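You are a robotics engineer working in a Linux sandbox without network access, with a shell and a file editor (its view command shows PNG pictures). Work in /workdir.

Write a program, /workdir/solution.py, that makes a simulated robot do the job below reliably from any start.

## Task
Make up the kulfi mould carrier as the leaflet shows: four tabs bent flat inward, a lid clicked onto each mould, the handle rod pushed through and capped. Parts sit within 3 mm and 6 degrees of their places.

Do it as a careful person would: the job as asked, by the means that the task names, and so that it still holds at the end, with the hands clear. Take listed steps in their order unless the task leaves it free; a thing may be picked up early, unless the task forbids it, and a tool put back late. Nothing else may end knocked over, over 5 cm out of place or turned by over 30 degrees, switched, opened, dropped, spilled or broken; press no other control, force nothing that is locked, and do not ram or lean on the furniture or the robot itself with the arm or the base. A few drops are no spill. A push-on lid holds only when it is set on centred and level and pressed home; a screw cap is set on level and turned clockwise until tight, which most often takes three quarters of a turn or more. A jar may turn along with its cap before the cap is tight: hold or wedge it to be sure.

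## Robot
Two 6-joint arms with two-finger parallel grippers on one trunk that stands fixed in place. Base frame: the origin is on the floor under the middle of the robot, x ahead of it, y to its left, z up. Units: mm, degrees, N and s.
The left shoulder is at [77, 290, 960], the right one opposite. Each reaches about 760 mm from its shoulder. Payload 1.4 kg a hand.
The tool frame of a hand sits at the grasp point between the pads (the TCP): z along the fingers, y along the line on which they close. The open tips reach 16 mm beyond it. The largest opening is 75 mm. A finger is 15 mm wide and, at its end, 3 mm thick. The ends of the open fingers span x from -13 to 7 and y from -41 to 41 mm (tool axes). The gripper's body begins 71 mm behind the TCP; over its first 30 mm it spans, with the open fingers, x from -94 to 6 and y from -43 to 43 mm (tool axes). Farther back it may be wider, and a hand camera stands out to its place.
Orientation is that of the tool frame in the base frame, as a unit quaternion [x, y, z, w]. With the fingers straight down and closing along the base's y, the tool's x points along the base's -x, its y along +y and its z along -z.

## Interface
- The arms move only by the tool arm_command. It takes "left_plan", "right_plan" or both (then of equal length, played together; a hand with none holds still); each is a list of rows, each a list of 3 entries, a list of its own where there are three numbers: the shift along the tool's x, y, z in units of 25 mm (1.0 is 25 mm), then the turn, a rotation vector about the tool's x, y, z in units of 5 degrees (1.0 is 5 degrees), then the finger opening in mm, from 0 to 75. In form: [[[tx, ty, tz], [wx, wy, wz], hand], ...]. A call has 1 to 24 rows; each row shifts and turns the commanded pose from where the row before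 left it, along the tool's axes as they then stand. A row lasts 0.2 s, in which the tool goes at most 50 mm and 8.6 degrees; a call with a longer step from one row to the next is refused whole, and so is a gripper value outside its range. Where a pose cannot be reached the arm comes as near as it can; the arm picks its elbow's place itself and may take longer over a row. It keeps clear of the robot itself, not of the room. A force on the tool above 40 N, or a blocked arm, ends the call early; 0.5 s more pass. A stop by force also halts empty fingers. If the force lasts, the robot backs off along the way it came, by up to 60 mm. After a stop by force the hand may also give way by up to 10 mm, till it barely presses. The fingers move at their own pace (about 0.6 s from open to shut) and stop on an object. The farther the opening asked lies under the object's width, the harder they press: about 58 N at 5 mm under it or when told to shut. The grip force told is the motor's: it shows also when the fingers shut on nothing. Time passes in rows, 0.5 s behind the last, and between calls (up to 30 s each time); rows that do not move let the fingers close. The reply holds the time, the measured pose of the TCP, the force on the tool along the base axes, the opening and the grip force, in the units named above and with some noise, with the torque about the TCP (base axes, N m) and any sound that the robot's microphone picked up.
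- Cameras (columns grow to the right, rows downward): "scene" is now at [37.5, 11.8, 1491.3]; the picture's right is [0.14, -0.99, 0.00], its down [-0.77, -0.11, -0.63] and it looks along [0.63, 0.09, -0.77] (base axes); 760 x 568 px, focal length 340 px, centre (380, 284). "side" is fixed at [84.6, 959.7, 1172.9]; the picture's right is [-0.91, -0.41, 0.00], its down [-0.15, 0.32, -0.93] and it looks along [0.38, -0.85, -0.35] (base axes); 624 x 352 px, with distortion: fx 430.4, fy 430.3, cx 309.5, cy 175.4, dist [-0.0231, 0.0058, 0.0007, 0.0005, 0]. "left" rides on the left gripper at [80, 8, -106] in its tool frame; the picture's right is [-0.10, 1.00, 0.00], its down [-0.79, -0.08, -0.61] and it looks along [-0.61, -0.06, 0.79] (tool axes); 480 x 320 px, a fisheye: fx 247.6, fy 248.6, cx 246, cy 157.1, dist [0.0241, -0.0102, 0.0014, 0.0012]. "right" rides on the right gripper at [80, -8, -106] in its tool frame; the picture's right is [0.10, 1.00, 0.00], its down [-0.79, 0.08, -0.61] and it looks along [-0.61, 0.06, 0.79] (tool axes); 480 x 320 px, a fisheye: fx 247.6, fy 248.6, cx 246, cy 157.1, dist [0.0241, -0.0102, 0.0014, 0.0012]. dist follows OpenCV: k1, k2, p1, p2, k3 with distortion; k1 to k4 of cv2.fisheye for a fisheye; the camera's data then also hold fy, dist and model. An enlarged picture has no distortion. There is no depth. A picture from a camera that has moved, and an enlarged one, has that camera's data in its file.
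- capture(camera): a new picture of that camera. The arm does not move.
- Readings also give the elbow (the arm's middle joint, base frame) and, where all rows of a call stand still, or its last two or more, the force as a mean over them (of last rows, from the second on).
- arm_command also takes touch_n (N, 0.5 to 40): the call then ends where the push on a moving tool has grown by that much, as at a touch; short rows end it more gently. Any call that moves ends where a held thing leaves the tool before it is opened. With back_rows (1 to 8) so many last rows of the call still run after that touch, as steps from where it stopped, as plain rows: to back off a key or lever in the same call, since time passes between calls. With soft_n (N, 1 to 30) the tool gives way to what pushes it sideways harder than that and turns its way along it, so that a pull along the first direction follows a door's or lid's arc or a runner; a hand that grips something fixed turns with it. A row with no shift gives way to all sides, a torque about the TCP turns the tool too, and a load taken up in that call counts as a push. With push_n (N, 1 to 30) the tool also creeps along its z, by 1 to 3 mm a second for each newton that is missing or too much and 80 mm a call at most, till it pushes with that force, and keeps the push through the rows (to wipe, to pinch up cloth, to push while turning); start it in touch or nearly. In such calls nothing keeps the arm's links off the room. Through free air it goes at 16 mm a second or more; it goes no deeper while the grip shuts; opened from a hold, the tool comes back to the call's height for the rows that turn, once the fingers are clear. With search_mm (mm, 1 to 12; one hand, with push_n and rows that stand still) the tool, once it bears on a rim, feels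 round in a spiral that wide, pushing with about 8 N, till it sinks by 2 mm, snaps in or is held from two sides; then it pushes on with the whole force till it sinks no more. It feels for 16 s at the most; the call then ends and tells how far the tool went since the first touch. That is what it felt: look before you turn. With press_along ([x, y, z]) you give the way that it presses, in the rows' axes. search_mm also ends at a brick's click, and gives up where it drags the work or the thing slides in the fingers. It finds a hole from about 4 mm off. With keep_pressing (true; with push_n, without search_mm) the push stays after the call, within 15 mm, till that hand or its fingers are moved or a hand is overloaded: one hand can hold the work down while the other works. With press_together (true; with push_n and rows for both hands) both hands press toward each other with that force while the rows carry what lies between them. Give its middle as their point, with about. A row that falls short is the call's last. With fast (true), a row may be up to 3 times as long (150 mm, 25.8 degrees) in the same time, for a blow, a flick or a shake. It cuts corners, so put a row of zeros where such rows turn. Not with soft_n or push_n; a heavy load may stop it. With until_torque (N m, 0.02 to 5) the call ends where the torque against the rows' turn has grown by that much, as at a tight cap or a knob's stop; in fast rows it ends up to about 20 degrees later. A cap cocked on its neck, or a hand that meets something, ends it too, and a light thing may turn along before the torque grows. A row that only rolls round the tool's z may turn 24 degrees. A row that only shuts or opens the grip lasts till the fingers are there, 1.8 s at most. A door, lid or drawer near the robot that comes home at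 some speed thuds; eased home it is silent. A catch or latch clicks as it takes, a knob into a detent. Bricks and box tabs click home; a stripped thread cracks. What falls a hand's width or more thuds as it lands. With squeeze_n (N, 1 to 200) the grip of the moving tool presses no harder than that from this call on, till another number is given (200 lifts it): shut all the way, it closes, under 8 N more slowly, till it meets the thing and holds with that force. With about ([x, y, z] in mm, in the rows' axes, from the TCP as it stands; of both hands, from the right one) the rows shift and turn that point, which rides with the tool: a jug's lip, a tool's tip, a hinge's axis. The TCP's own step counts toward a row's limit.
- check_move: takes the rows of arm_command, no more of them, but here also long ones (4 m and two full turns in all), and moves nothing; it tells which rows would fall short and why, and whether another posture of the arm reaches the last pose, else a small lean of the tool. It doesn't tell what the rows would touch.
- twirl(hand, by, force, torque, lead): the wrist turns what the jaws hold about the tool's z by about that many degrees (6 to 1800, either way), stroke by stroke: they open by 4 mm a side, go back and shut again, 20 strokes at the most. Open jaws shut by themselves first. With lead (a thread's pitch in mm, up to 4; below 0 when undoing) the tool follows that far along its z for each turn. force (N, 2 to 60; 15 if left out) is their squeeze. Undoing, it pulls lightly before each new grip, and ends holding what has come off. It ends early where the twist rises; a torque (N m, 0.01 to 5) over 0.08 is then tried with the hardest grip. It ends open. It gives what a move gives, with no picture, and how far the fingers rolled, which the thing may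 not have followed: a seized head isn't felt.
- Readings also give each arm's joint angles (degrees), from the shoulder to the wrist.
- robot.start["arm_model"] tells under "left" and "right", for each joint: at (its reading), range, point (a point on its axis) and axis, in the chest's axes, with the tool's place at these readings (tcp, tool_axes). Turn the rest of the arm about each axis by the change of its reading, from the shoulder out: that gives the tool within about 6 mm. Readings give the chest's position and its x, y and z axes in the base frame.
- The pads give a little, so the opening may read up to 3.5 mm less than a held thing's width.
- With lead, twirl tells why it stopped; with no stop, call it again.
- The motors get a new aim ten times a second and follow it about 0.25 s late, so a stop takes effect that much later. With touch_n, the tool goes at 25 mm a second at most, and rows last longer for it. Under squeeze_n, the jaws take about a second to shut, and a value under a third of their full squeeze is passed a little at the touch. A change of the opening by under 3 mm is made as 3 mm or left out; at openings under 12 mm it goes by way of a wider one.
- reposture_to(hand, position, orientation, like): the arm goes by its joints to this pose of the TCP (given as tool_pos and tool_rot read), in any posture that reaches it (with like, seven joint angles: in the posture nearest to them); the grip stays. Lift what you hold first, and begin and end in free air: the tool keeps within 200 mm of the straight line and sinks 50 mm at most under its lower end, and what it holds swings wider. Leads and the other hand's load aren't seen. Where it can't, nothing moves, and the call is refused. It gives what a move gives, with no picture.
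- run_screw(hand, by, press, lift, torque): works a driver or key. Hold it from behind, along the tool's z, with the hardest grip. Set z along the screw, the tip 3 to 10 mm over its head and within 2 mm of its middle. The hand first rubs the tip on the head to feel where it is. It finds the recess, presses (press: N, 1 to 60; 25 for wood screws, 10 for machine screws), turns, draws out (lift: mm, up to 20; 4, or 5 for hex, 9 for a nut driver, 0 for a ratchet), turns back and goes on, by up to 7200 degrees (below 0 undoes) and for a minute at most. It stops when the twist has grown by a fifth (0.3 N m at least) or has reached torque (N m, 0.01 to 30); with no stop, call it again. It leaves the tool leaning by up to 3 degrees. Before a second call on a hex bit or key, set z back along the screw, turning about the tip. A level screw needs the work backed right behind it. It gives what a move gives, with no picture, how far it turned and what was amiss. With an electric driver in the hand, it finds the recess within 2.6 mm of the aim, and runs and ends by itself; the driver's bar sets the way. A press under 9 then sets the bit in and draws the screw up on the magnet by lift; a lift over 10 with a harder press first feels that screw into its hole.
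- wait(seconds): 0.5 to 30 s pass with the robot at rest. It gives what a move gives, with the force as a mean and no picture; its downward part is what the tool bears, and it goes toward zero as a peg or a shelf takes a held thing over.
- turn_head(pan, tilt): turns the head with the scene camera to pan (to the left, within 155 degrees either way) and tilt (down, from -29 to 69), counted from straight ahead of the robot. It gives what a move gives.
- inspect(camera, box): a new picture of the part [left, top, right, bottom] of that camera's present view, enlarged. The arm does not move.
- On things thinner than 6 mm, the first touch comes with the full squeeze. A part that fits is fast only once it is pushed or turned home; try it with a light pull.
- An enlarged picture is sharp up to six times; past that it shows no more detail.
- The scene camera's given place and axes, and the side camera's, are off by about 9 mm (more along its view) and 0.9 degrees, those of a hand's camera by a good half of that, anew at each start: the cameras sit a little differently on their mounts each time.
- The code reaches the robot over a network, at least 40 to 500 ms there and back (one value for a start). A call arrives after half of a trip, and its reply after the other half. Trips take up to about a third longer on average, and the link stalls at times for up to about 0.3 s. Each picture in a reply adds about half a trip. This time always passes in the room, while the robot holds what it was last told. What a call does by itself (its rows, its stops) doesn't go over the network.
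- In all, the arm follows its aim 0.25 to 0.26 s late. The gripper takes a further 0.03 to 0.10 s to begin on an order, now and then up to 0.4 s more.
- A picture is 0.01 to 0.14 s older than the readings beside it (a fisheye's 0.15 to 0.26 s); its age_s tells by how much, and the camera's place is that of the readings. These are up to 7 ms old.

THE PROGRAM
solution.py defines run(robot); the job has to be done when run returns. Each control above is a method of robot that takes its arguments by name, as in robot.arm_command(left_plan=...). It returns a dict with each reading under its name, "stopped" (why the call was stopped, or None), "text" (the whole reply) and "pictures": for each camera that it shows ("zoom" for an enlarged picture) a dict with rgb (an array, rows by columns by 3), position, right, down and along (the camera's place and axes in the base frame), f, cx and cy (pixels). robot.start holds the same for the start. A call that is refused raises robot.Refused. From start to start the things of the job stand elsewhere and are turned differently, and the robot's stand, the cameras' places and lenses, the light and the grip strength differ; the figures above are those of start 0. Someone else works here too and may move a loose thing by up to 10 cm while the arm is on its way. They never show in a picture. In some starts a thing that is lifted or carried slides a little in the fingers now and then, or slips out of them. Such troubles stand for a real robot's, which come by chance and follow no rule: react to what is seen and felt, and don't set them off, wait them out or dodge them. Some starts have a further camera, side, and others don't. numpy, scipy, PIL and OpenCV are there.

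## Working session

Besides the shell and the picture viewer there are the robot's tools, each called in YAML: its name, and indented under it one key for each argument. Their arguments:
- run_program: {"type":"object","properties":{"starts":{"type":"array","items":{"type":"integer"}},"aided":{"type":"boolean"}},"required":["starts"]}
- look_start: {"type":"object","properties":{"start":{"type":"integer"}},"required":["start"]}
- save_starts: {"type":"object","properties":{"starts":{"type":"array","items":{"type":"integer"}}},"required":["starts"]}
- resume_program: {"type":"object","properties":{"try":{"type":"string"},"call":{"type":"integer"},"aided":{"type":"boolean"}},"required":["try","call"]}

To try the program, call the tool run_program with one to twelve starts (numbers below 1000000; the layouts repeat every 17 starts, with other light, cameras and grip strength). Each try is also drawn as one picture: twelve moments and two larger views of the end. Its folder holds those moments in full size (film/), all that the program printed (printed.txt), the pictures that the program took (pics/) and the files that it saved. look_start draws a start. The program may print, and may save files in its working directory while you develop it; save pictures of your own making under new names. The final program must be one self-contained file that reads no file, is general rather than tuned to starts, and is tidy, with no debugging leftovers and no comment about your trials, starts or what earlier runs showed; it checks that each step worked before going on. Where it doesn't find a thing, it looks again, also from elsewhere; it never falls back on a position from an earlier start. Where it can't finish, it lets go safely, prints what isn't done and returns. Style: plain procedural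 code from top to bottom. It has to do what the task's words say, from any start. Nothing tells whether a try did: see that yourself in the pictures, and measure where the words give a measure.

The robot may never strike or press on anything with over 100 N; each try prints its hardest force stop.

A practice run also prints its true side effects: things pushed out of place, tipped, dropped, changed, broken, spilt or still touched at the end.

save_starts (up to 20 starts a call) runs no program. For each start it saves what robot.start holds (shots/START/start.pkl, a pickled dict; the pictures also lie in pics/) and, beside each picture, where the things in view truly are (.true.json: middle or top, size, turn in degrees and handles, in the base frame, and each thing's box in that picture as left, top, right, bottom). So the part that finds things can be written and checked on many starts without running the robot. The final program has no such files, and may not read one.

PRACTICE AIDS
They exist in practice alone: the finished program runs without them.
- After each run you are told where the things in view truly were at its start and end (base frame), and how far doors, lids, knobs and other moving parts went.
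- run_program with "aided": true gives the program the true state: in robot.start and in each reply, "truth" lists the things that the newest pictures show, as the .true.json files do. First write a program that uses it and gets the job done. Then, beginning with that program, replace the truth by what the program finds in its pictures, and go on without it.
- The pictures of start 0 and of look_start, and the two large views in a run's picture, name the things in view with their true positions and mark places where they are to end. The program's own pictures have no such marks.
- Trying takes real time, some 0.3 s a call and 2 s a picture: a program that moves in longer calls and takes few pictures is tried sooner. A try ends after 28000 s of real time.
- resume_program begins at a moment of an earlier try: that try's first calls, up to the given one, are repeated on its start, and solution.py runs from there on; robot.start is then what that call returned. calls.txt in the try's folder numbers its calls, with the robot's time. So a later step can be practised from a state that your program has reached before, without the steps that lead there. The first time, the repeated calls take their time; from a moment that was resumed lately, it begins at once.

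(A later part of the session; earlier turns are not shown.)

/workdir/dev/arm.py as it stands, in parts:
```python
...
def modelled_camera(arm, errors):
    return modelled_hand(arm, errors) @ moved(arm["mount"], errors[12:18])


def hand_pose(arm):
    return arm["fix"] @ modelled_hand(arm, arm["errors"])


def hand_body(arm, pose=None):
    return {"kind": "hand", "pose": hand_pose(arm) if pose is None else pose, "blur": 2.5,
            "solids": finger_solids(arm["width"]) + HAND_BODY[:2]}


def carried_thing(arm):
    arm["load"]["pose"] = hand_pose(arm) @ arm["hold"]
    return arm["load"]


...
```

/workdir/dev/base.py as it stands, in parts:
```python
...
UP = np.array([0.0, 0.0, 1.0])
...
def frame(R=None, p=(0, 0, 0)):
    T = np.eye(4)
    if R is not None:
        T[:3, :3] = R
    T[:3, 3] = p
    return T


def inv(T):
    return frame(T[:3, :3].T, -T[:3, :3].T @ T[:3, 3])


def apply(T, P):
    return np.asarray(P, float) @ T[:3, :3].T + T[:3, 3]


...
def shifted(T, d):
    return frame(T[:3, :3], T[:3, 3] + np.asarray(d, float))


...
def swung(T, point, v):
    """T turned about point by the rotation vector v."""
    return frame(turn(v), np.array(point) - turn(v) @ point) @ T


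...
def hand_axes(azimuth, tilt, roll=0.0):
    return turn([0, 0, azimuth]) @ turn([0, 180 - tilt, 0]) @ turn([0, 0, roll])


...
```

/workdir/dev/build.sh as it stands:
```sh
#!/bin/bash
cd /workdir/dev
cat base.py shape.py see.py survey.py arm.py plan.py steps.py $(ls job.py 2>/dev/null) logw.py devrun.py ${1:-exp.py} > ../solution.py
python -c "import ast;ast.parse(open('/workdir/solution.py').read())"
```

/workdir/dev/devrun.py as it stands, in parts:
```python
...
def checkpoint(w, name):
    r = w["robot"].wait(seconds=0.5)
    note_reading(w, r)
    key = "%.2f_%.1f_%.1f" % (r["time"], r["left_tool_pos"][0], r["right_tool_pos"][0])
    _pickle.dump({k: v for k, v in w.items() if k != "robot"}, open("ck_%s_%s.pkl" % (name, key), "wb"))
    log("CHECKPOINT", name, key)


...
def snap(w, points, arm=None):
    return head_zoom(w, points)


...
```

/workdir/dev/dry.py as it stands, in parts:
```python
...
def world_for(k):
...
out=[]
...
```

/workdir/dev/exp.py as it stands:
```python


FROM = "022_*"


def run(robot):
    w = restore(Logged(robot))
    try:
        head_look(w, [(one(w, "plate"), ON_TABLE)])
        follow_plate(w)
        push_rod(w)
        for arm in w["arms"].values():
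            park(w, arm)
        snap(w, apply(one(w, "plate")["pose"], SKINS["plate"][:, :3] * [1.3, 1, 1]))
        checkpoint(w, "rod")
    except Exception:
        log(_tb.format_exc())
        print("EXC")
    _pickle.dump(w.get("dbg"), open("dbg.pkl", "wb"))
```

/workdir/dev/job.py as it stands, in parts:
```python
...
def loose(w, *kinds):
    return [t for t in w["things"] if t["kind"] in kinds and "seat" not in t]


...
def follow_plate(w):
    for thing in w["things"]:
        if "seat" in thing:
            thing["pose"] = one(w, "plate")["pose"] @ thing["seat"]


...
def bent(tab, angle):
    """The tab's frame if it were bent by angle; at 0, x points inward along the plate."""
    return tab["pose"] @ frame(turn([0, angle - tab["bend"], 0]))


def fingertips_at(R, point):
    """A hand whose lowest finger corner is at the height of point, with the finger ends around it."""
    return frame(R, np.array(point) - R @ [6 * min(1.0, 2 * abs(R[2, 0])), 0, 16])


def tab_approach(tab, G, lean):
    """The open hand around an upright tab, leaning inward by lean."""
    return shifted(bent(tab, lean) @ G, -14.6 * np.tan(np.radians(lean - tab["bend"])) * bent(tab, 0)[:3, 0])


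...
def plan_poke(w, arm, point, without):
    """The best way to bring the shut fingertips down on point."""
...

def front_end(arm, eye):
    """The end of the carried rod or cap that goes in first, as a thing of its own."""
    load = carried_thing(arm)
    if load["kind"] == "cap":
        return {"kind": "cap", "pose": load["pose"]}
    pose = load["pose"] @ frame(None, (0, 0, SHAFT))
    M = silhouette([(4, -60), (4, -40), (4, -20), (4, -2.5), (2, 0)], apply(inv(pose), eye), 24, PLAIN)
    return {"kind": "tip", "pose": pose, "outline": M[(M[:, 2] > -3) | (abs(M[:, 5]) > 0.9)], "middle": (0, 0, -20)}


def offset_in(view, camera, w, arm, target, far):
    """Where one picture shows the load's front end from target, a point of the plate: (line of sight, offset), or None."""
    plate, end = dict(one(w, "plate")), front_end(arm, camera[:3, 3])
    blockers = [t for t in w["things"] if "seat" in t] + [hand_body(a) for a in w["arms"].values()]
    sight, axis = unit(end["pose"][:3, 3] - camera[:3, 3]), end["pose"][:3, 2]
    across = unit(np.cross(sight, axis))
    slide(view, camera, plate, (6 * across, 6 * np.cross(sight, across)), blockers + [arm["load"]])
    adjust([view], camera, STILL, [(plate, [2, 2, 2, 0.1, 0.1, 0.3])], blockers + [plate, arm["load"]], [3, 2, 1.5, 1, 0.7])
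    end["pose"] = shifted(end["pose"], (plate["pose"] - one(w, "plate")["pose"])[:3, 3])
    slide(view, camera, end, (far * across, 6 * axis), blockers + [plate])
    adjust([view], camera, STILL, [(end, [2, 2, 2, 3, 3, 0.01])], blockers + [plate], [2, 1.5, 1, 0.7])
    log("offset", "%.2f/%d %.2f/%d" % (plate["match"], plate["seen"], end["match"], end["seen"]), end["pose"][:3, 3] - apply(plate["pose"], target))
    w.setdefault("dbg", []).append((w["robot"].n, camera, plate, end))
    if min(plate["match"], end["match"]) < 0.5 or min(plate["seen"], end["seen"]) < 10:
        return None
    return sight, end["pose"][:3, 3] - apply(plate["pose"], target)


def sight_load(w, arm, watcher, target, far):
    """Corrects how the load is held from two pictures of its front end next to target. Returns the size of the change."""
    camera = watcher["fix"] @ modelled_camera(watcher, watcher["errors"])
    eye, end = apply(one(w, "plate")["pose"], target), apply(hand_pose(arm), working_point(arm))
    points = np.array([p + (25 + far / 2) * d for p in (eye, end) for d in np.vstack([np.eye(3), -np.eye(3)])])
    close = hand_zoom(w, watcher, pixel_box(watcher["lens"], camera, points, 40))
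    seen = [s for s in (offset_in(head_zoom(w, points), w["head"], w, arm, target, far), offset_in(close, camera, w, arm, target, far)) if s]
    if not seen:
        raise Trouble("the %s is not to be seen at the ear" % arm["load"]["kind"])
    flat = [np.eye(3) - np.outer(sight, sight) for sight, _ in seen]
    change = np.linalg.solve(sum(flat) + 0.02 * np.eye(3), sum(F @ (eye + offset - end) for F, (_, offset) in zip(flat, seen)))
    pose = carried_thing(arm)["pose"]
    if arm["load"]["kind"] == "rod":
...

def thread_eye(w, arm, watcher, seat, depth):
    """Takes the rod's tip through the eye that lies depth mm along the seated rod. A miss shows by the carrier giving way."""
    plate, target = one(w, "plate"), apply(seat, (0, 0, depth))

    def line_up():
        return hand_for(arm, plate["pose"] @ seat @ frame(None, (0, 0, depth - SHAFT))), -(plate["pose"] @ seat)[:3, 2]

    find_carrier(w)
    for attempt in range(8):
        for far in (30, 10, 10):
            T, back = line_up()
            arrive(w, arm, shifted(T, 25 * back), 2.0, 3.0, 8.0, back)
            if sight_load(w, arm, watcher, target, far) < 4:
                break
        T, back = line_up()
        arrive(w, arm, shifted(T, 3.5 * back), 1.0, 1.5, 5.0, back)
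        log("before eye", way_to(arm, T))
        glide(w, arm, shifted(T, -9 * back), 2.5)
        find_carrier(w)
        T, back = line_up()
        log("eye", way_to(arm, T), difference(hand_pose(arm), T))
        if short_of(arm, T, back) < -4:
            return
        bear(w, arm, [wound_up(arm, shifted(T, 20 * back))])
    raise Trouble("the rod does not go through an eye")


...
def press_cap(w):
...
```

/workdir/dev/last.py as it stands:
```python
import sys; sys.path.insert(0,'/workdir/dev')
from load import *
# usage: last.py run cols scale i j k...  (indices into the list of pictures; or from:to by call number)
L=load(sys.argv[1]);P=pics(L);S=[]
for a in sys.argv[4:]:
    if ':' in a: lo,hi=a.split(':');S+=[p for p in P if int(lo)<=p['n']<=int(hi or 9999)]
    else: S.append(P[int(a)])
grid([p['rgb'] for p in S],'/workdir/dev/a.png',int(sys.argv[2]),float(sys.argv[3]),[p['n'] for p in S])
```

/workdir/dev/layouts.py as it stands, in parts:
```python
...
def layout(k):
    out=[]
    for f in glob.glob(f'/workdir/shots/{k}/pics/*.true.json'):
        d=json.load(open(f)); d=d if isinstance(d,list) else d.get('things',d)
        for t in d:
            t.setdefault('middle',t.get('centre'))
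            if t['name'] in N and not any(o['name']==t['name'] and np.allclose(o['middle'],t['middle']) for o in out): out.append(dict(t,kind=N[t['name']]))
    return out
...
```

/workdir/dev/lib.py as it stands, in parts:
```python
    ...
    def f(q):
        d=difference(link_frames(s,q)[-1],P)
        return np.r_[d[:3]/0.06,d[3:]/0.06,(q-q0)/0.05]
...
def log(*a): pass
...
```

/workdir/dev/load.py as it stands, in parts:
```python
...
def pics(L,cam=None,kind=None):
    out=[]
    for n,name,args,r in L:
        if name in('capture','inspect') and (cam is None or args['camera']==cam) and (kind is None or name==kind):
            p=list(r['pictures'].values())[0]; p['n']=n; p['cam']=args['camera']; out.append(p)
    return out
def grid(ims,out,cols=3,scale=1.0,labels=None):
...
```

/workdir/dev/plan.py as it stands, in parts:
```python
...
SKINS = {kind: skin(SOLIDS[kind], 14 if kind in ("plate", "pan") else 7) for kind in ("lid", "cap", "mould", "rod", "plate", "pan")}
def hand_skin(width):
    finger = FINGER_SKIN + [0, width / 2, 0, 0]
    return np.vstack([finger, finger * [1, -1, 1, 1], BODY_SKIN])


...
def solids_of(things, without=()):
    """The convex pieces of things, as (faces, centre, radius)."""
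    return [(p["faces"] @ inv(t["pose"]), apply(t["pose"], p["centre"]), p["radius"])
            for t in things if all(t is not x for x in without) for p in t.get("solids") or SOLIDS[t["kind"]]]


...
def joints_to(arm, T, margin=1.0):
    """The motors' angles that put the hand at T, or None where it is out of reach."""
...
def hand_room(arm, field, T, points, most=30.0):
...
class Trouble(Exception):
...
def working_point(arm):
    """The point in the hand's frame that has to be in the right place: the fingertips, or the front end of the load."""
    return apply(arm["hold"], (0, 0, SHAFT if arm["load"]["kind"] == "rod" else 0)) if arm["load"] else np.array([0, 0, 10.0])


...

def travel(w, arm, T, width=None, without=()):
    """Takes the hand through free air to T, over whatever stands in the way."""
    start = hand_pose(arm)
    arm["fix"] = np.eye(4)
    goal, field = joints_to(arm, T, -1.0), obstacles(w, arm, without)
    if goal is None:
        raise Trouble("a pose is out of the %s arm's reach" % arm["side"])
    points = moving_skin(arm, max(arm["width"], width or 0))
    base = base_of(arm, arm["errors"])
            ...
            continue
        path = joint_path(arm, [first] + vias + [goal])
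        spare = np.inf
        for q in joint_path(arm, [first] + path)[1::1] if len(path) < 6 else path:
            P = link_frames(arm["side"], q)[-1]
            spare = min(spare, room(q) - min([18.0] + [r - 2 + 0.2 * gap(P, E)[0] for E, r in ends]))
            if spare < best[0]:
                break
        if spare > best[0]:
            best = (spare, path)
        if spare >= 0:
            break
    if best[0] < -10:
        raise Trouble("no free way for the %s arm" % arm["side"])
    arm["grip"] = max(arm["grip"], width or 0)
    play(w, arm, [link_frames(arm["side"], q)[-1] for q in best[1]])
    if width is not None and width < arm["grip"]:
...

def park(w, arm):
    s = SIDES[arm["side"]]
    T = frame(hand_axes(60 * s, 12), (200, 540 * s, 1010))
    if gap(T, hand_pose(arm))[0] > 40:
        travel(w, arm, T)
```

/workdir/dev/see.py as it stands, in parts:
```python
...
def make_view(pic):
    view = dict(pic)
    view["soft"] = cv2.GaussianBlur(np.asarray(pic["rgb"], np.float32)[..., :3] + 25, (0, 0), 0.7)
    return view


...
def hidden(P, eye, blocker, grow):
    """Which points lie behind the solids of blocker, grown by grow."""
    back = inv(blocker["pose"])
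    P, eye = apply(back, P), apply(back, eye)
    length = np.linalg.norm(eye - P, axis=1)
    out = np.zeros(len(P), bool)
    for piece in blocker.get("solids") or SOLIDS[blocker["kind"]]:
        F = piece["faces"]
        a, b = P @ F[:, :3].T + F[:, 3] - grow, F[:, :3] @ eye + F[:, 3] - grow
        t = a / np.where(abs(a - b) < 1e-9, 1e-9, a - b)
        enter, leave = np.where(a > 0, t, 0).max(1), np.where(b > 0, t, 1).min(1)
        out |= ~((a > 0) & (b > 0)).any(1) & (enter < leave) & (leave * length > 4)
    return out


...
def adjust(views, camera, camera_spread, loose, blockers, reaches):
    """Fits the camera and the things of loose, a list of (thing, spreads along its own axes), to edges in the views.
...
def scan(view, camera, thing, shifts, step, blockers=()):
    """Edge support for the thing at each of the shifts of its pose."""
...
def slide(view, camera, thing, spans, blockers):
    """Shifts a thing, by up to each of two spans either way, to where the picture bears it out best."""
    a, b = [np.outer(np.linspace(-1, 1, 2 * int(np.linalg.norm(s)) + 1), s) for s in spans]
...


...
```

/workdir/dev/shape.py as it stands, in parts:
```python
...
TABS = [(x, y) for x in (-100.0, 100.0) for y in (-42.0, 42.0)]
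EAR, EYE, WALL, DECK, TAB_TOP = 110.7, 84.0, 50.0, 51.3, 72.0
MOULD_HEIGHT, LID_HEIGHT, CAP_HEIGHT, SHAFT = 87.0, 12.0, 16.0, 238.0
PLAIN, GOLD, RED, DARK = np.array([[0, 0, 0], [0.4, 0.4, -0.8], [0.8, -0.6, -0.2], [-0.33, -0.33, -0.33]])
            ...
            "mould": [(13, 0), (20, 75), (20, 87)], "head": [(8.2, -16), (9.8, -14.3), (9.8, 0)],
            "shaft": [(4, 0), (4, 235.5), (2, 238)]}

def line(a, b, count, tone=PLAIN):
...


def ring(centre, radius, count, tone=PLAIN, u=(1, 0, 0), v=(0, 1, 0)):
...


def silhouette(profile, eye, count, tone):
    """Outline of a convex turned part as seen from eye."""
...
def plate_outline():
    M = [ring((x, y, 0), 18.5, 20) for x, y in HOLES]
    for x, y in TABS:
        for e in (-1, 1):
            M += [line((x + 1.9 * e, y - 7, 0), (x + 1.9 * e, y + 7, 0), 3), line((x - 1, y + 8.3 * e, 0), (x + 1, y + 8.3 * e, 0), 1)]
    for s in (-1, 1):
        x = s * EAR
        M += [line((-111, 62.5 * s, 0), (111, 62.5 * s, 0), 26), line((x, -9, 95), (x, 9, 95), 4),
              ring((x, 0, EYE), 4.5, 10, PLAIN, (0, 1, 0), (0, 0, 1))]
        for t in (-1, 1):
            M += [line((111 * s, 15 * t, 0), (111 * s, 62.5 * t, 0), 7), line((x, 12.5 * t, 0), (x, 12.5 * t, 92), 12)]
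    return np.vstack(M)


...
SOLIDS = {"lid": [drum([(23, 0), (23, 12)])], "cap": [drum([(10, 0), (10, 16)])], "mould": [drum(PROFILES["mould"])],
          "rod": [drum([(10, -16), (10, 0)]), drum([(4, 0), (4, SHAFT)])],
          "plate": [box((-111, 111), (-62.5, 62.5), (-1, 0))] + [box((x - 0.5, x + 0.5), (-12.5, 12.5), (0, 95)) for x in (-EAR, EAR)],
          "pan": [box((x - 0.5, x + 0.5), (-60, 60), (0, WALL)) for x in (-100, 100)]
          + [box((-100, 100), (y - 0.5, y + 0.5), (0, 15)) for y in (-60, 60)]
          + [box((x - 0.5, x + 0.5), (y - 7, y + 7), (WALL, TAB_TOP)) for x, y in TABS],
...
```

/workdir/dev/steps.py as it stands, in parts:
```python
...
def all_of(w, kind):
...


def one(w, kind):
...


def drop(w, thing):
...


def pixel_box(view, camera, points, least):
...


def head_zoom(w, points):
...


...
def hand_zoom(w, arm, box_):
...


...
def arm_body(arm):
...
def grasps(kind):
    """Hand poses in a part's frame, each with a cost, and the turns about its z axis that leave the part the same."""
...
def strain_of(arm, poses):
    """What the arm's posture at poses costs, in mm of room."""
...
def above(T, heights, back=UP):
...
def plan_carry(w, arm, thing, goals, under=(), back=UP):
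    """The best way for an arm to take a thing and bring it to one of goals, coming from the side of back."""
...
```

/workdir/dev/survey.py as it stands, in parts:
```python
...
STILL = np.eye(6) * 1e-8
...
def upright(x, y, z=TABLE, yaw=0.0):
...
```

View /workdir/dev/a.png

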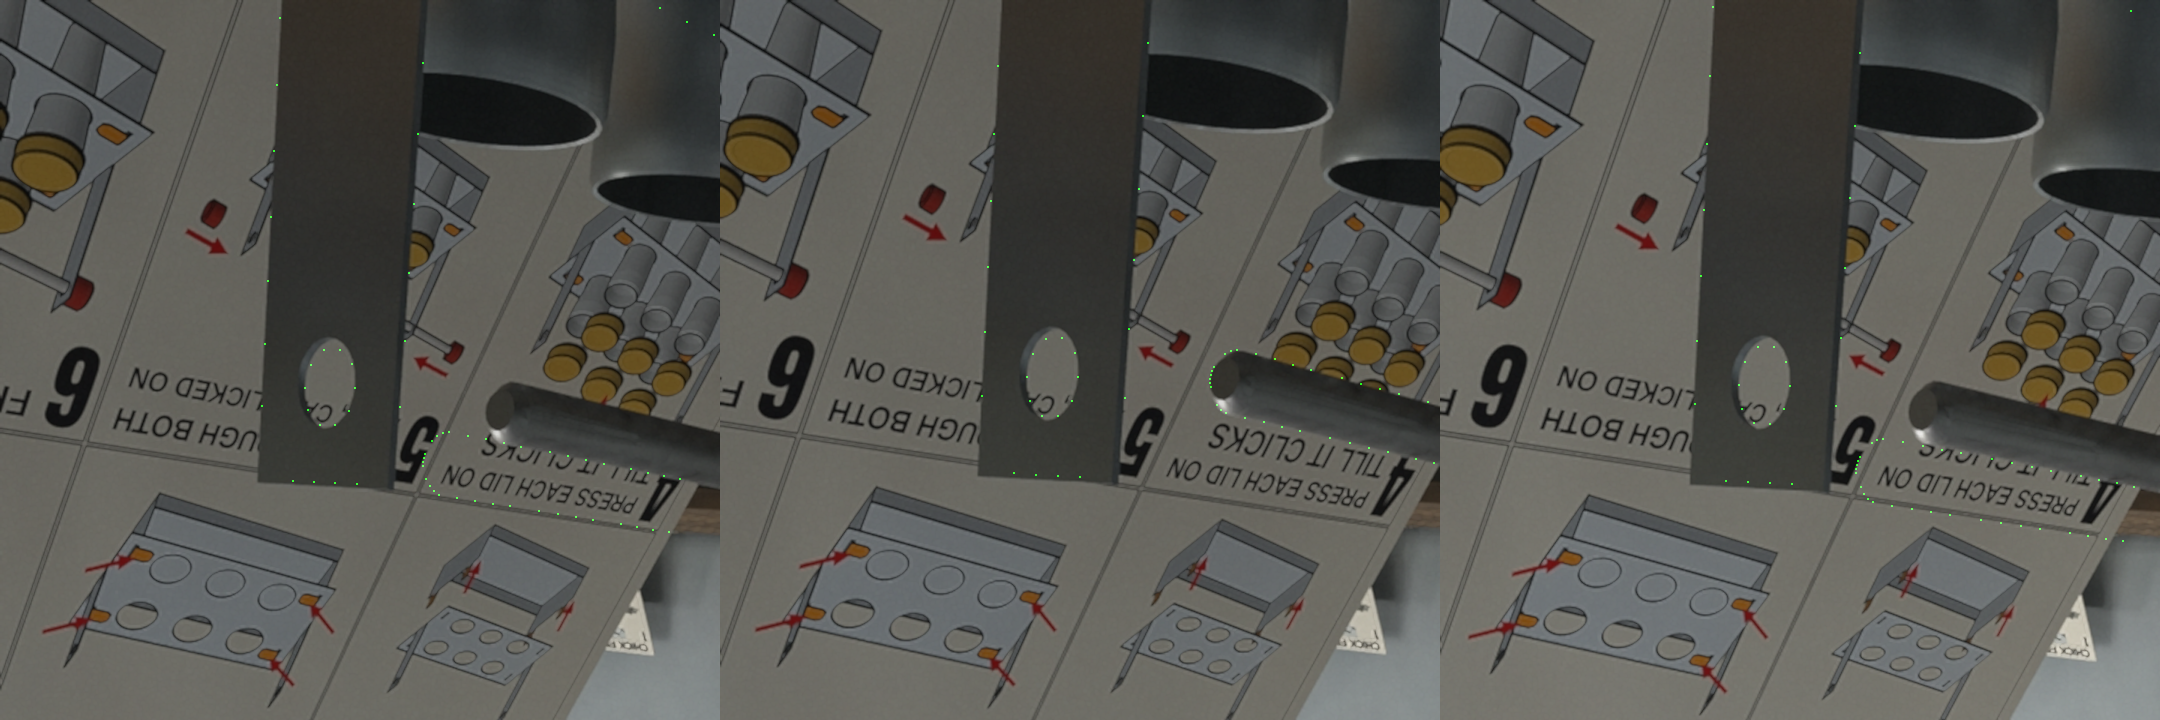

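```bash
cd /workdir/dev; python - <<'E'
j=open('job.py').read()
old=j[j.index('def front_end('):j.index('def thread_eye(')]
new='''def front_end(arm, eye):
    """The end of the carried rod or cap that goes in first, as a thing of its own."""
    load = carried_thing(arm)
    if load["kind"] == "cap":
        return {"kind": "cap", "pose": load["pose"]}
    pose = load["pose"] @ frame(None, (0, 0, SHAFT))
    M = silhouette([(4, -44), (4, -30), (4, -16), (4, -1.6), (2.5, 0)], apply(inv(pose), eye), 24, PLAIN)
    M = M[(M[:, 2] > -2) | (abs(M[:, 5]) > 0.9)]
    shading = M[M[:, 2] < -4] * [0.5, 0.5, 1, 1, 1, 1, 1, 1, 1]
    return {"kind": "tip", "pose": pose, "outline": np.vstack([M, shading]), "middle": (0, 0, -20)}


def camera_on_plate(view, camera, plate, blockers):
    """The camera, shifted so that the plate is where the picture shows it. None if it does not show."""
    seen = dict(plate)
    slide(view, camera, seen, 6 * camera[:3, :2].T, blockers)
    adjust([view], camera, STILL, [(seen, [2, 2, 2, 0.01, 0.01, 0.01])], blockers + [seen], [3, 2, 1.5, 1, 0.7])
    log("on plate %.2f/%d" % (seen["match"], seen["seen"]), (seen["pose"] - plate["pose"])[:3, 3])
    return shifted(camera, (plate["pose"] - seen["pose"])[:3, 3]) if seen["match"] > 0.5 and seen["seen"] > 10 else None


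def end_shift(w, arm, views, far):
    """How far from its supposed place the views, (picture, camera), show the load's front end."""
    plate, axes = one(w, "plate"), carried_thing(arm)["pose"][:3, :3]
    blockers = [t for t in w["things"] if "seat" in t] + [hand_body(a) for a in w["arms"].values()]
    views = [(view, camera_on_plate(view, camera, plate, blockers + [arm["load"]])) for view, camera in views]
    views = [(view, camera, front_end(arm, camera[:3, 3])) for view, camera in views if camera is not None]
    change, support = np.zeros(3), np.zeros(1)
    for spans, step in ((np.array([far, far, 6]), 1.2), (np.array([1.5, 1.5, 1.5]), 0.25)) if views else ():
        shifts = change + np.stack(np.meshgrid(*[np.arange(-s, s + 0.1, step) for s in spans]), -1).reshape(-1, 3) @ axes.T
        support = np.array([scan(view, camera, end, shifts, step, blockers + [plate]) for view, camera, end in views])
        best = (support.sum(0) - 0.004 * np.linalg.norm(shifts, axis=1)).argmax()
        change, support = shifts[best], support[:, best]
        log("end", change, support)
    w.setdefault("dbg", []).append((w["robot"].n, plate["pose"], [(c, e) for _, c, e in views], change))
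    if support.max() < 0.25:
        raise Trouble("the %s is not to be seen at the ear" % arm["load"]["kind"])
    return change


def sight_load(w, arm, watcher, target, far):
    """Corrects how the load is held from two pictures of its front end next to target. Returns the size of the change."""
    camera = watcher["fix"] @ modelled_camera(watcher, watcher["errors"])
    eye, end = apply(one(w, "plate")["pose"], target), apply(hand_pose(arm), working_point(arm))
    points = np.array([p + (25 + far / 2) * d for p in (eye, end) for d in np.vstack([np.eye(3), -np.eye(3)])])
    close = hand_zoom(w, watcher, pixel_box(watcher["lens"], camera, points, 40))
    change = end_shift(w, arm, [(close, camera), (head_zoom(w, points), w["head"])], far)
    pose = carried_thing(arm)["pose"]
    if arm["load"]["kind"] == "rod":
        pose = swung(pose, pose[:3, 3], np.degrees(np.cross(pose[:3, 2], change) / SHAFT))
    arm["hold"] = inv(hand_pose(arm)) @ shifted(pose, end + change - apply(pose, apply(inv(arm["hold"]), working_point(arm))))
    return np.linalg.norm(change)


'''
j=j.replace(old,new)
j=j.replace("for far in (30, 10, 10):","for far in (12 if depth else 30, 12, 12):")
open('job.py','w').write(j)
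s=open('shape.py').read()
s=s.replace("ring((x, 0, EYE), 4.5, 10,","ring((x, 0, EYE), 5.2, 12,").replace("110.7, 84.0,","110.7, 83.7,").replace('"shaft": [(4, 0), (4, 235.5), (2, 238)]','"shaft": [(4, 0), (4, 236.4), (2.5, 238)]')
open('shape.py','w').write(s)
E
cat > t29.py <<'E'
from lib import *
import lib
np.set_printoptions(precision=2,suppress=True)
lib.log=print
run='024_start0';L=load(run);P={p['n']:p for p in pics(L)}
w=pickle.load(open(glob.glob(f'/workdir/runs/{run}/ck_rod*')[0],'rb'));D=pickle.load(open(f'/workdir/runs/{run}/dbg.pkl','rb'))
rod=one(w,'rod');drop(w,rod);arm=w['arms']['left'];arm['load']=rod
class R:n=0
w['robot']=R
for k in range(0,8,2):
    n,ch,ph,eh=D[k];_,cc,pc,ec=D[k+1]
    one(w,'plate')['pose']=ph['pose'];follow_plate(w)
    arm['hold']=inv(hand_pose(arm))@shifted(eh['pose'],(0,0,0))@frame(None,(0,0,-SHAFT))
    t=time.time();c=end_shift(w,arm,[(make_view(P[n-1]),cc),(make_view(P[n]),ch)],30);print('=>',eh['pose'][:3,3]+c-apply(ph['pose'],(np.sign(apply(inv(ph['pose']),eh['pose'][:3,3])[0])*EAR,0,EYE)),time.time()-t)
E
python t29.py
```

```text
on plate 0.87/30 [-1.05  0.95  2.47]
on plate 0.56/96 [ 0.3   0.29 -0.95]
end [-0. -0.  0.] [0.35 0.7 ]
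end [ 0.38  0.74 -0.43] [0.46 0.8 ]
=> [ 0.1  24.4   0.61] 0.87088942527771
on plate 0.93/29 [-3.28 -0.16  1.4 ]
on plate 0.95/110 [ 0.06  0.   -0.09]
end [-0. -0.  0.] [0.24 0.6 ]
end [-0. -0.  0.] [0.35 0.73]
=> [-2.29 27.44 -1.02] 0.5682971477508545
on plate 0.89/28 [-3.14 -0.12  1.16]
on plate 0.93/106 [ 0.15  0.01 -0.28]
end [ 2.17 -0.02 -3.11] [0.29 0.57]
end [ 2.18  0.48 -3.11] [0.39 0.67]
=> [-0.38 28.69 -3.99] 0.57124924659729
on plate 0.90/29 [-3.06 -0.21  1.18]
on plate 0.94/102 [ 0.16  0.01 -0.29]
end [ 0.33  0.01 -1.15] [0.23 0.59]
end [ 0.81  0.26 -1.01] [0.35 0.73]
=> [ 0.81 27.71 -1.38] 0.5748593807220459
```

```bash
cd /workdir/dev; python - <<'E'
e=open('see.py').read()
e=e.replace("out |= ~((a > 0) & (b > 0)).any(1) & (enter < leave) & (leave * length > 4)","out |= (b > 0).any() & ~((a > 0) & (b > 0)).any(1) & (enter < leave) & (leave * length > 4)")
open('see.py','w').write(e)
j=open('job.py').read()
j=j.replace('''+ [hand_body(a) for a in w["arms"].values()]
    views =''','''+ [part for a in w["arms"].values() for part in arm_body(a)]
    views =''')
open('job.py','w').write(j)
x=open('exp.py').read()
x=x.replace('''        checkpoint(w, "rod")
''','''        checkpoint(w, "rod")
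        press_cap(w)
        for arm in w["arms"].values():
            park(w, arm)
        snap(w, apply(one(w, "plate")["pose"], SKINS["plate"][:, :3] * [1.3, 1, 1]))
''')
open('exp.py','w').write(x)
E
./build.sh
```

```text
(no output)
```

resume_program:
  try: "022_start0"
  call: 439

```text
start 0: the program ran to its end; ended at 1006 s after 106 calls; force stops 0; side effects: none; picture: runs/025_start0/film.png
truly, at the start (base frame, mm): carrier pan middle [515.0, 152.0, 786.0], turned -85.0 degrees; hole plate middle [533.0, 449.0, 824.0], turned -80.0 degrees; kulfi mould middle [665.0, -43.0, 803.0], turned -152.0 degrees; kulfi mould middle [682.0, -267.0, 803.0], turned 155.0 degrees; kulfi mould middle [685.0, -152.0, 803.0], turned 31.0 degrees; kulfi mould middle [479.0, -215.0, 803.0], turned 88.0 degrees; kulfi mould middle [565.0, -282.0, 803.0], turned 5.0 degrees; kulfi mould middle [438.0, -303.0, 803.0], turned 137.0 degrees; handle rod middle [407.0, 461.0, 780.0], turned -173.0 degrees; mould lid middle [392.0, 136.0, 766.0], turned -150.0 degrees; mould lid middle [381.0, 23.0, 766.0], turned 64.0 degrees; mould lid middle [417.0, -220.0, 766.0], turned -94.0 degrees; mould lid middle [467.0, -2.0, 766.0], turned -176.0 degrees; mould lid middle [482.0, -116.0, 766.0], turned -93.0 degrees; mould lid middle [408.0, -129.0, 766.0], turned -166.0 degrees; rod cap middle [611.0, 218.0, 768.0], turned 0.0 degrees
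truly, at the end (base frame, mm): carrier pan middle [423.0, 128.0, 786.0], turned -91.0 degrees; hole plate middle [422.0, 127.0, 858.0], turned -91.0 degrees; kulfi mould middle [389.0, 129.0, 805.0], turned -123.0 degrees; kulfi mould middle [454.0, 70.0, 806.0], turned 150.0 degrees; kulfi mould middle [732.0, -115.0, 776.0], turned 171.0 degrees; kulfi mould middle [390.0, 184.0, 805.0], turned 130.0 degrees; kulfi mould middle [455.0, 127.0, 805.0], turned 46.0 degrees; kulfi mould middle [456.0, 186.0, 805.0], turned -173.0 degrees; handle rod middle [421.0, 129.0, 894.0], turned 0.0 degrees; mould lid middle [456.0, 186.0, 845.0], turned -171.0 degrees; mould lid middle [384.0, -380.0, 766.0], turned 3.0 degrees; mould lid middle [417.0, -220.0, 766.0], turned -94.0 degrees; mould lid middle [382.0, -280.0, 766.0], turned 101.0 degrees; mould lid middle [390.0, 184.0, 845.0], turned -63.0 degrees; mould lid middle [408.0, -129.0, 766.0], turned -166.0 degrees; rod cap middle [421.0, 7.0, 894.0], turned 0.0 degrees
```

```bash
cd /workdir/runs/025_start0; grep -v "along\|on plate" notes.txt | cut -c1-170; cd /workdir/dev; python last.py 025_start0 4 0.6 60:999
```

```text
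[1] head | plate 0.90/207 [-0.41 -3.62 -0.38 -0.11  0.01  0.25]
[1] rod 6.5 [ 0. -0. -1.] [ 0.27 -0.01 -0.96]
[4] look l 0.00/0 [ 0.03 -0.02  0.27  0.02 -0.01  0.  ] | rod 0.76/66 [-0.7   3.87 -0.02  0.01 -0.   -0.68]
[11] load rod 0.87 [ 0.3  -0.02  0.27 -0.27  0.15  0.01]
[11] look l 0.00/0 [ 0.  0. -0.  0.  0.  0.]
[14] head | plate 0.80/64 [-0.61 -0.59  0.01  0.04 -0.01 -0.12]
[17] end [ 0.31 -1.21 -1.15] [0.36 0.71]
[17] end [ 0.16 -1.7  -0.67] [0.53 0.82]
[20] before eye [ 0.26 -2.7  -0.94]
[22] head | plate 0.84/58 [-0.12 -0.01  0.    0.04 -0.01 -0.  ]
[22] eye [-1.57  7.68  1.35] [ 0.99 -7.66 -1.86 -0.11  0.41  0.15]
[29] head | plate 0.90/189 [ 0.84  0.71 -0.34 -0.08  0.01  0.21]
[32] end [ 0.34  1.2  -1.15] [0.21 0.6 ]
[32] end [-0.27  1.45 -0.81] [0.35 0.72]
[33] before eye [ 0.51 -4.21  0.45]
[35] head | plate 0.90/184 [ 0.04  0.11 -0.34 -0.05 -0.    0.02]
[35] eye [ 1.41 10.17 -0.88] [ -0.39 -10.16   0.42  -0.11  -0.04  -0.24]
[43] CHECKPOINT rod 881.90_192.1_199.4
[46] look l 0.99/68 [-0.29  0.37 -0.41  0.09  0.04  0.01] | cap 0.97/40 [ 1.22  0.54 -0.   -0.   -0.   -0.  ]
[58] load cap 1.00 [ 0.41  0.16  0.24 -0.06  0.15  0.  ]
[58] look l 0.93/327 [-0.38  0.66 -1.06  0.16  0.01 -0.02]
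[62] set down [ 1.7  -0.65 -1.19  0.   -0.15 -0.15]
[65] cap 2.0 [ 0. -0. -1.] [ 0.01  1.   -0.  ] [ 19.73  40.   125.91 -77.65  20.63   2.23]
[71] look r 0.89/236 [ 1.39 -0.5  -0.66 -0.02 -0.16 -0.04] | cap 1.00/39 [-0.2   2.32  0.    0.    0.    0.  ]
[82] look l 0.00/0 [-0.    0.05 -0.19  0.11 -0.01 -0.  ] | plate 0.81/72 [ 0.11  1.45  0.02 -0.01  0.    0.34]
[85] backed [-0.28 -0.67 -0.09 -0.58 -0.21  0.02]
[91] end [0.24 2.41 3.39] [0.16 0.41]
[91] end [-0.01  2.16  3.15] [0.3  0.55]
[97] cap on [ 1.77  0.43 -0.2 ] [-0.49 -0.77 -0.04 -0.49 -0.12  0.07]
[98] TEXT heard: snap
[98] cap pressed 12 True [ 0.79 -0.4   0.87] [-0.2  -0.59  0.03 -0.25 -0.2   0.07]
```

View /workdir/dev/a.png

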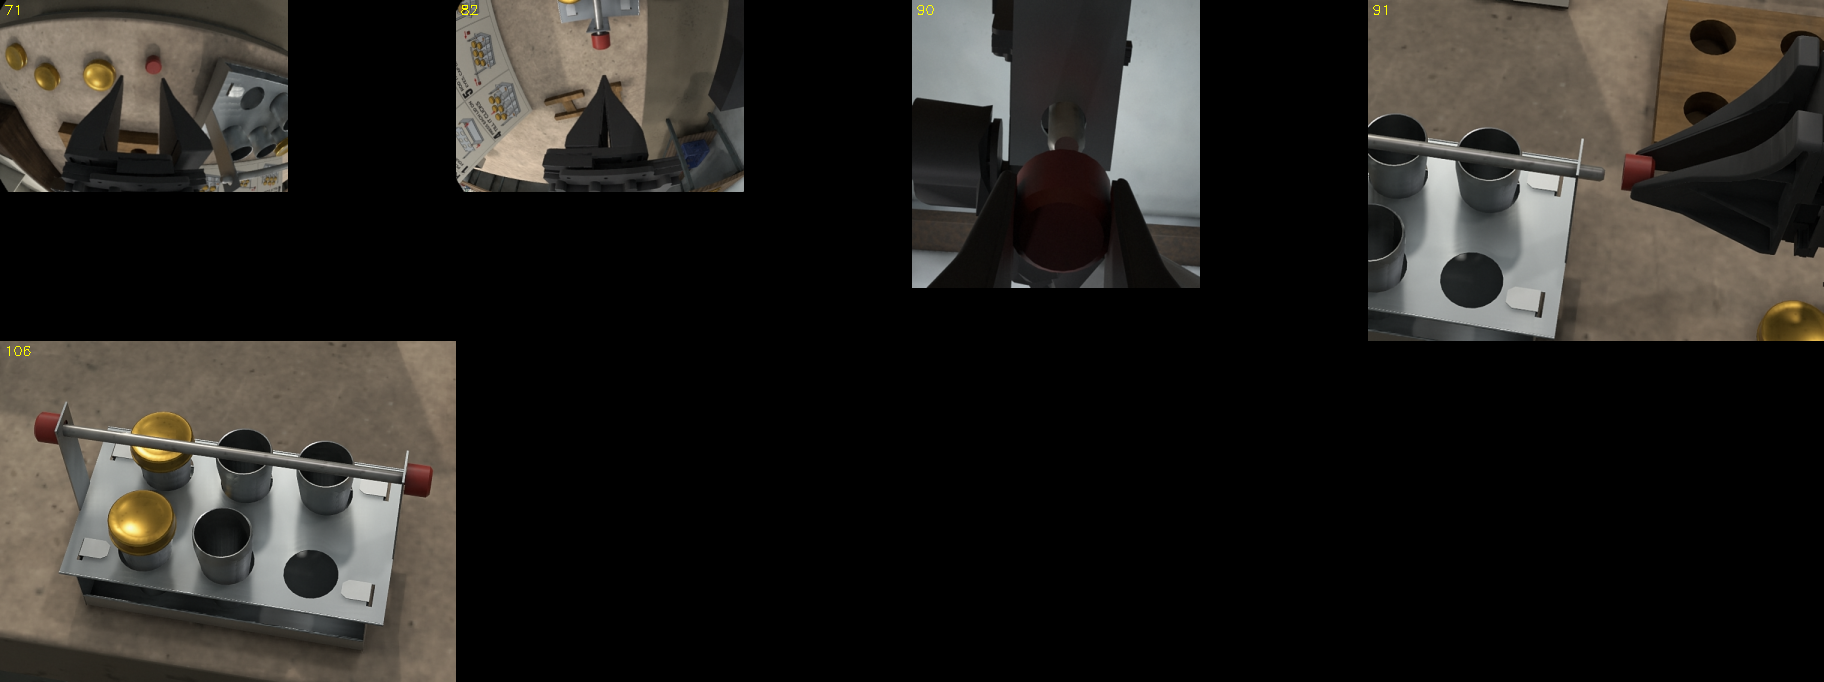

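```bash
cd /workdir/dev
cat layouts.py | head -30; cat > t30.py <<'E'
from dry import *
import dry,traceback
ims=[]
for k in [int(a) for a in sys.argv[1:]]:
    w=world_for(k);out.clear()
    try:
        for step in (place_pan,fit_plate,bend_tabs,set_moulds,press_lids,push_rod,press_cap): step(w)
    except Trouble as e:
        print(k,e,[f.name for f in traceback.extract_tb(e.__traceback__)]);pickle.dump({a:b for a,b in w.items() if a!='robot'},open(f'fail{k}.pkl','wb'))
    ims.append(layout(w['things']))
grid(ims,'a.png',2)
E
```

```text
from lib import *
import json
N={'carrier pan':'pan','hole plate':'plate','kulfi mould':'mould','handle rod':'rod','mould lid':'lid','rod cap':'cap'}
def layout(k):
    out=[]
    for f in glob.glob(f'/workdir/shots/{k}/pics/*.true.json'):
        d=json.load(open(f)); d=d if isinstance(d,list) else d.get('things',d)
        for t in d:
            t.setdefault('middle',t.get('centre'))
            if t['name'] in N and not any(o['name']==t['name'] and np.allclose(o['middle'],t['middle']) for o in out): out.append(dict(t,kind=N[t['name']]))
    return out
if __name__=='__main__':
    ims=[]
    for k in range(17):
        im=np.full((200,480,3),255,np.uint8)
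        px=lambda x,y:(int((760-y)*0.4),int((780-x)*0.4))
        for x in (400,500,600,700): cv2.line(im,px(x,760),px(x,-440),(225,225,225))
        for y in range(-400,701,100): cv2.line(im,px(280,y),px(780,y),(225,225,225) if y else (160,160,160))
        for t in layout(k):
            x,y=t['middle'][:2];a=t['yaw']
            if t['kind'] in('pan','plate','rod'):
                h={'pan':(101,61),'plate':(112,62),'rod':(6,127)}[t['kind']]
                P=apply(upright(x,y,0,a),[(i*h[0],j*h[1],0) for i,j in((1,1),(1,-1),(-1,-1),(-1,1))])
                cv2.polylines(im,[np.array([px(*p[:2]) for p in P])],True,(0,0,0) if t['kind']=='pan' else (0,0,255))
            else: cv2.circle(im,px(x,y),{'mould':8,'lid':9,'cap':4}[t['kind']],{'mould':(90,90,90),'lid':(230,170,0),'cap':(255,0,0)}[t['kind']],-1)
        cv2.rectangle(im,px(440-62,80-112),px(440+62,80+112),(0,200,0))
        cv2.putText(im,str(k),(4,16),0,0.6,(0,0,0),1);cv2.rectangle(im,(0,0),(479,199),(0,0,0));ims.append(im)
    grid(ims,'a.png',3)
```

```bash
cd /workdir/dev; cat >> lib.py <<'E'
def topview(things,title='',s=0.6):
    im=np.full((int(540*s),int(1250*s),3),255,np.uint8)
    px=lambda x,y:(int((760-y)*s),int((810-x)*s))
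    for x in (300,400,500,600,700): cv2.line(im,px(x,760),px(x,-490),(225,225,225));cv2.putText(im,str(x),px(x,760),0,0.35,(0,0,0))
    for y in range(-400,701,100): cv2.line(im,px(280,y),px(810,y),(225,225,225) if y else (160,160,160))
    for t in things:
        for p in t.get('solids') or SOLIDS[t['kind']]:
            P=np.array([px(*c[:2]) for c in apply(t['pose'],p['corners'])])
            col={'mould':(90,90,90),'lid':(230,170,0),'cap':(255,0,0),'rod':(255,0,0),'plate':(0,0,255),'pan':(0,0,0)}.get(t['kind'],(150,110,60))
            H=cv2.convexHull(P)
            cv2.fillPoly(im,[H],col) if t['kind'] in('mould','lid','cap') else cv2.polylines(im,[H],True,col)
    cv2.putText(im,str(title),(30,16),0,0.6,(0,0,0),1);cv2.rectangle(im,(0,0),(im.shape[1]-1,im.shape[0]-1),(0,0,0));return im
E
sed -i "s/ims.append(layout(w\['things'\]))/ims.append(topview(w['things'],k))/" t30.py; OMP_NUM_THREADS=1 python t30.py 2 4 10 13
```

```text
2 no free way for the right arm ['<module>', 'bend_tabs', 'flatten_tab', 'poke', 'travel']
4 no way to grip a tab ['<module>', 'bend_tabs', 'twist_tab']
10 no way to move a lid to the carrier ['<module>', 'press_lids', 'next_carry', 'carry_aside']
13 no way to move a lid to the carrier ['<module>', 'press_lids', 'next_carry', 'carry_aside']
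```

View /workdir/dev/a.png

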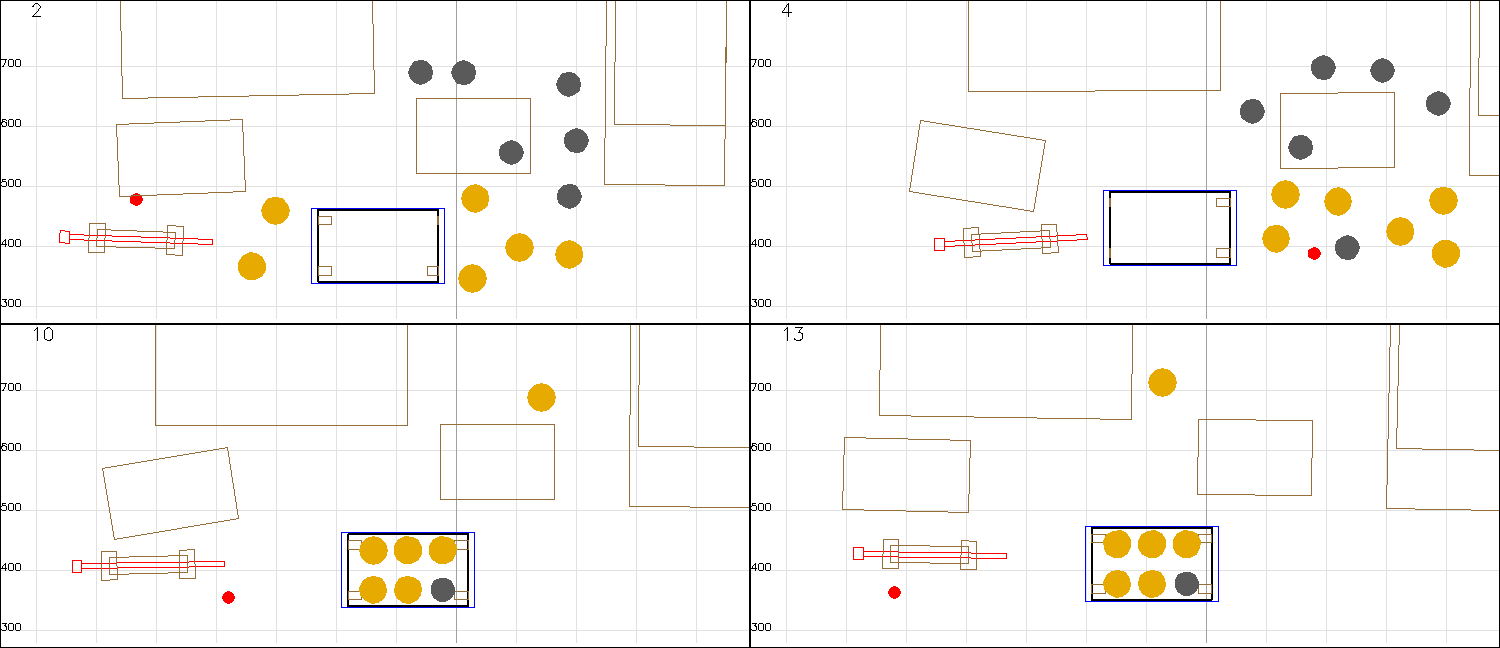

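```bash
cd /workdir/dev; cat > t31.py <<'E'
from lib import *
np.set_printoptions(precision=1,suppress=True,linewidth=170)
w=pickle.load(open('fail10.pkl','rb'));lid=loose(w,'lid')[0];arm=w['arms']['right'];print(lid['pose'][:3,3])
field=solids_of(w['things'],[lid])
for G,c in grasps('lid')[0][3:]:
    print([ '%d:%.0f/%.0f'%(a,hand_room(arm,field,upright(*lid['pose'][:3,3],a)@G,hand_skin(60)),min(99,strain_of(arm,above(upright(*lid['pose'][:3,3],a)@G,(0,45))))) for a in range(-12,61,6)])
print(plan_carry(w,arm,lid,[])['merit'])
w=pickle.load(open('fail13.pkl','rb'));lid=loose(w,'lid')[0];print(lid['pose'][:3,3])
from layouts import layout
print([t['middle'] for t in layout(13) if t['kind']=='lid'])
w=pickle.load(open('fail4.pkl','rb'))
for tab in all_of(w,'tab'):
    print(tab['pose'][:3,3],tab['bend'])
    if tab['bend']: continue
    for arm in w['arms'].values():
        field, outward = solids_of(w['things'], [tab]), np.sign(tab["seat"][1, 3] * tab["seat"][1, 1])
        points = hand_skin(16);points = points[points[:, 2] < -10]
        for az in (-90,90):
            row=[]
            for t in (0,5,10,15,20,25,30,35,40,45,50):
                G = fingertips_at(hand_axes(az, t), (0, 2 * outward, 9))
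                row.append('%d:'%t+'/'.join('%.0f'%hand_room(arm,field,T,points) for T in (tab_approach(tab,G,0),shifted(tab_approach(tab,G,0),45*UP),bent(tab,38)@G,bent(tab,50)@G)))
            if '-99/-99/-99/-99' not in row[5] or '-99/-99/-99/-99' not in row[0]: print(arm['side'],az,row)
w=pickle.load(open('fail2.pkl','rb'))
for arm in w['arms'].values(): print(hand_pose(arm)[:3,3],arm['q'])
tab=[t for t in all_of(w,'tab') if 0<t['bend']<90][0];p=plan_poke(w,w['arms']['right'],apply(bent(tab,0),(15,0,3)),[tab]);print(p['merit'],p['pose'])
E
python t31.py
```

```text
[ 687.7 -142.6  760. ]
['-12:-99/99', '-6:-99/99', '0:1/99', '6:1/99', '12:1/2', '18:1/2', '24:4/99', '30:4/99', '36:-99/99', '42:-99/99', '48:-99/99', '54:-99/99', '60:-99/99']
['-12:-18/2', '-6:-18/1', '0:-18/1', '6:-18/0', '12:-17/0', '18:-1/0', '24:1/1', '30:1/1', '36:0/1', '42:-1/2', '48:-3/4', '54:-99/99', '60:-99/99']
['-12:-18/1', '-6:-18/1', '0:-14/1', '6:-12/0', '12:-12/0', '18:-7/0', '24:-3/1', '30:-3/1', '36:-3/1', '42:-3/2', '48:-5/2', '54:-15/3', '60:-99/99']
-15.0
[712.6  72.7 760. ]
[[416.0, -121.0, 766.0], [465.0, -208.0, 766.0], [404.0, 2.0, 766.0], [360.0, 298.0, 766.0], [711.0, 81.0, 766.0], [390.0, -220.0, 766.0]]
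[472.  -40.  810.3] 90
[388.  -40.  810.3] 90
[472.  160.  810.3] 0
left 90 ['0:21/23/-99/-99', '5:13/19/-99/-99', '10:7/16/17/-99', '15:1/12/16/-99', '20:-1/9/16/8', '25:-1/5/15/5', '30:-1/3/14/-3', '35:-1/0/13/-5', '40:-3/-0/12/5', '45:-3/-0/11/4', '50:-3/-0/9/1']
right 90 ['0:-99/-99/-99/10', '5:-99/-99/17/9', '10:-99/-99/17/9', '15:-99/-99/16/9', '20:-99/-99/16/8', '25:-99/-99/15/8', '30:-99/-99/14/7', '35:-99/-99/13/6', '40:-99/-99/12/5', '45:-3/-99/11/4', '50:-3/-0/9/1']
[388.  160.  810.3] 0
left 90 ['0:-3/-1/18/-99', '5:-1/-1/17/-99', '10:-1/-1/17/-10', '15:-0/1/16/-13', '20:-0/4/16/-15', '25:-0/7/15/-13', '30:-0/10/14/2', '35:7/15/13/6', '40:15/19/12/5', '45:23/24/11/4', '50:25/28/9/3']
right 90 ['0:-99/-99/18/10', '5:-99/-99/17/9', '10:-99/-99/17/9', '15:-99/-99/16/9', '20:-99/-99/16/8', '25:-99/-99/15/8', '30:-0/-99/14/7', '35:7/15/13/6', '40:15/19/12/5', '45:23/24/11/4', '50:25/28/9/3']
[ 200.  540. 1010.] [-59.8   0.1  96.8  71.1  90.1   0.2]
[ 200. -540. 1010.] [-59.8   0.1  96.8  71.1  90.1   0.2]
8.06363679583627 [[ -0.   -1.    0.  358. ]
 [ -1.    0.    0.   45. ]
 [ -0.    0.   -1.  829.3]
 [  0.    0.    0.    1. ]]
```

```bash
cd /workdir/dev; cat > t32.py <<'E'
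from dry import *
import lib,inspect
np.set_printoptions(precision=1,suppress=True,linewidth=170)
w=pickle.load(open('fail2.pkl','rb'))
src=open('plan.py').read();src=src[src.index('def travel('):src.index('def park(')].replace("        if spare > best[0]:","        print(top,len(path),spare,q,P[:3,3],[r for _,r in ends])\n        if spare > best[0]:")
exec(src,lib.__dict__)
tab=[t for t in all_of(w,'tab') if 0<t['bend']<90][0];p=plan_poke(w,w['arms']['right'],apply(bent(tab,0),(15,0,3)),[tab])
print(joints_to(p['arm'],shifted(p['pose'],45*UP)),p['arm']['width'])
lib.travel(w,p['arm'],shifted(p['pose'],45*UP),0)
E
python t32.py 2>&1 | cut -c1-200 | head -20
```

```text
[ 52.5  55.6  46.9  77.5  90.  -37.5] 74.9
None 35 -18.51947843806106 [ 52.5  55.6  46.9  77.5  90.  -37.5] [358.   45.  874.3] [20.0, np.float64(16.799999999999926)]
900 37 -16.786154541255836 [ 52.5  55.6  46.9  77.5  90.  -37.5] [358.   45.  874.3] [20.0, np.float64(16.799999999999926)]
935 35 -14.23703726275986 [ 52.5  55.6  46.9  77.5  90.  -37.5] [358.   45.  874.3] [20.0, np.float64(16.799999999999926)]
970 34 -14.409323915133939 [ 52.8  47.3  53.2  79.5  90.  -37.2] [341.8  26.9 913.1] [20.0, np.float64(16.799999999999926)]
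1010 37 -12.450509305103719 [ 52.5  55.6  46.9  77.5  90.  -37.5] [358.   45.  874.3] [20.0, np.float64(16.799999999999926)]
Traceback (most recent call last):
  File "/workdir/dev/t32.py", line 9, in <module>
    lib.travel(w,p['arm'],shifted(p['pose'],45*UP),0)
    ~~~~~~~~~~^^^^^^^^^^^^^^^^^^^^^^^^^^^^^^^^^^^^^^^
  File "<string>", line 36, in travel
lib.Trouble: no free way for the right arm
```

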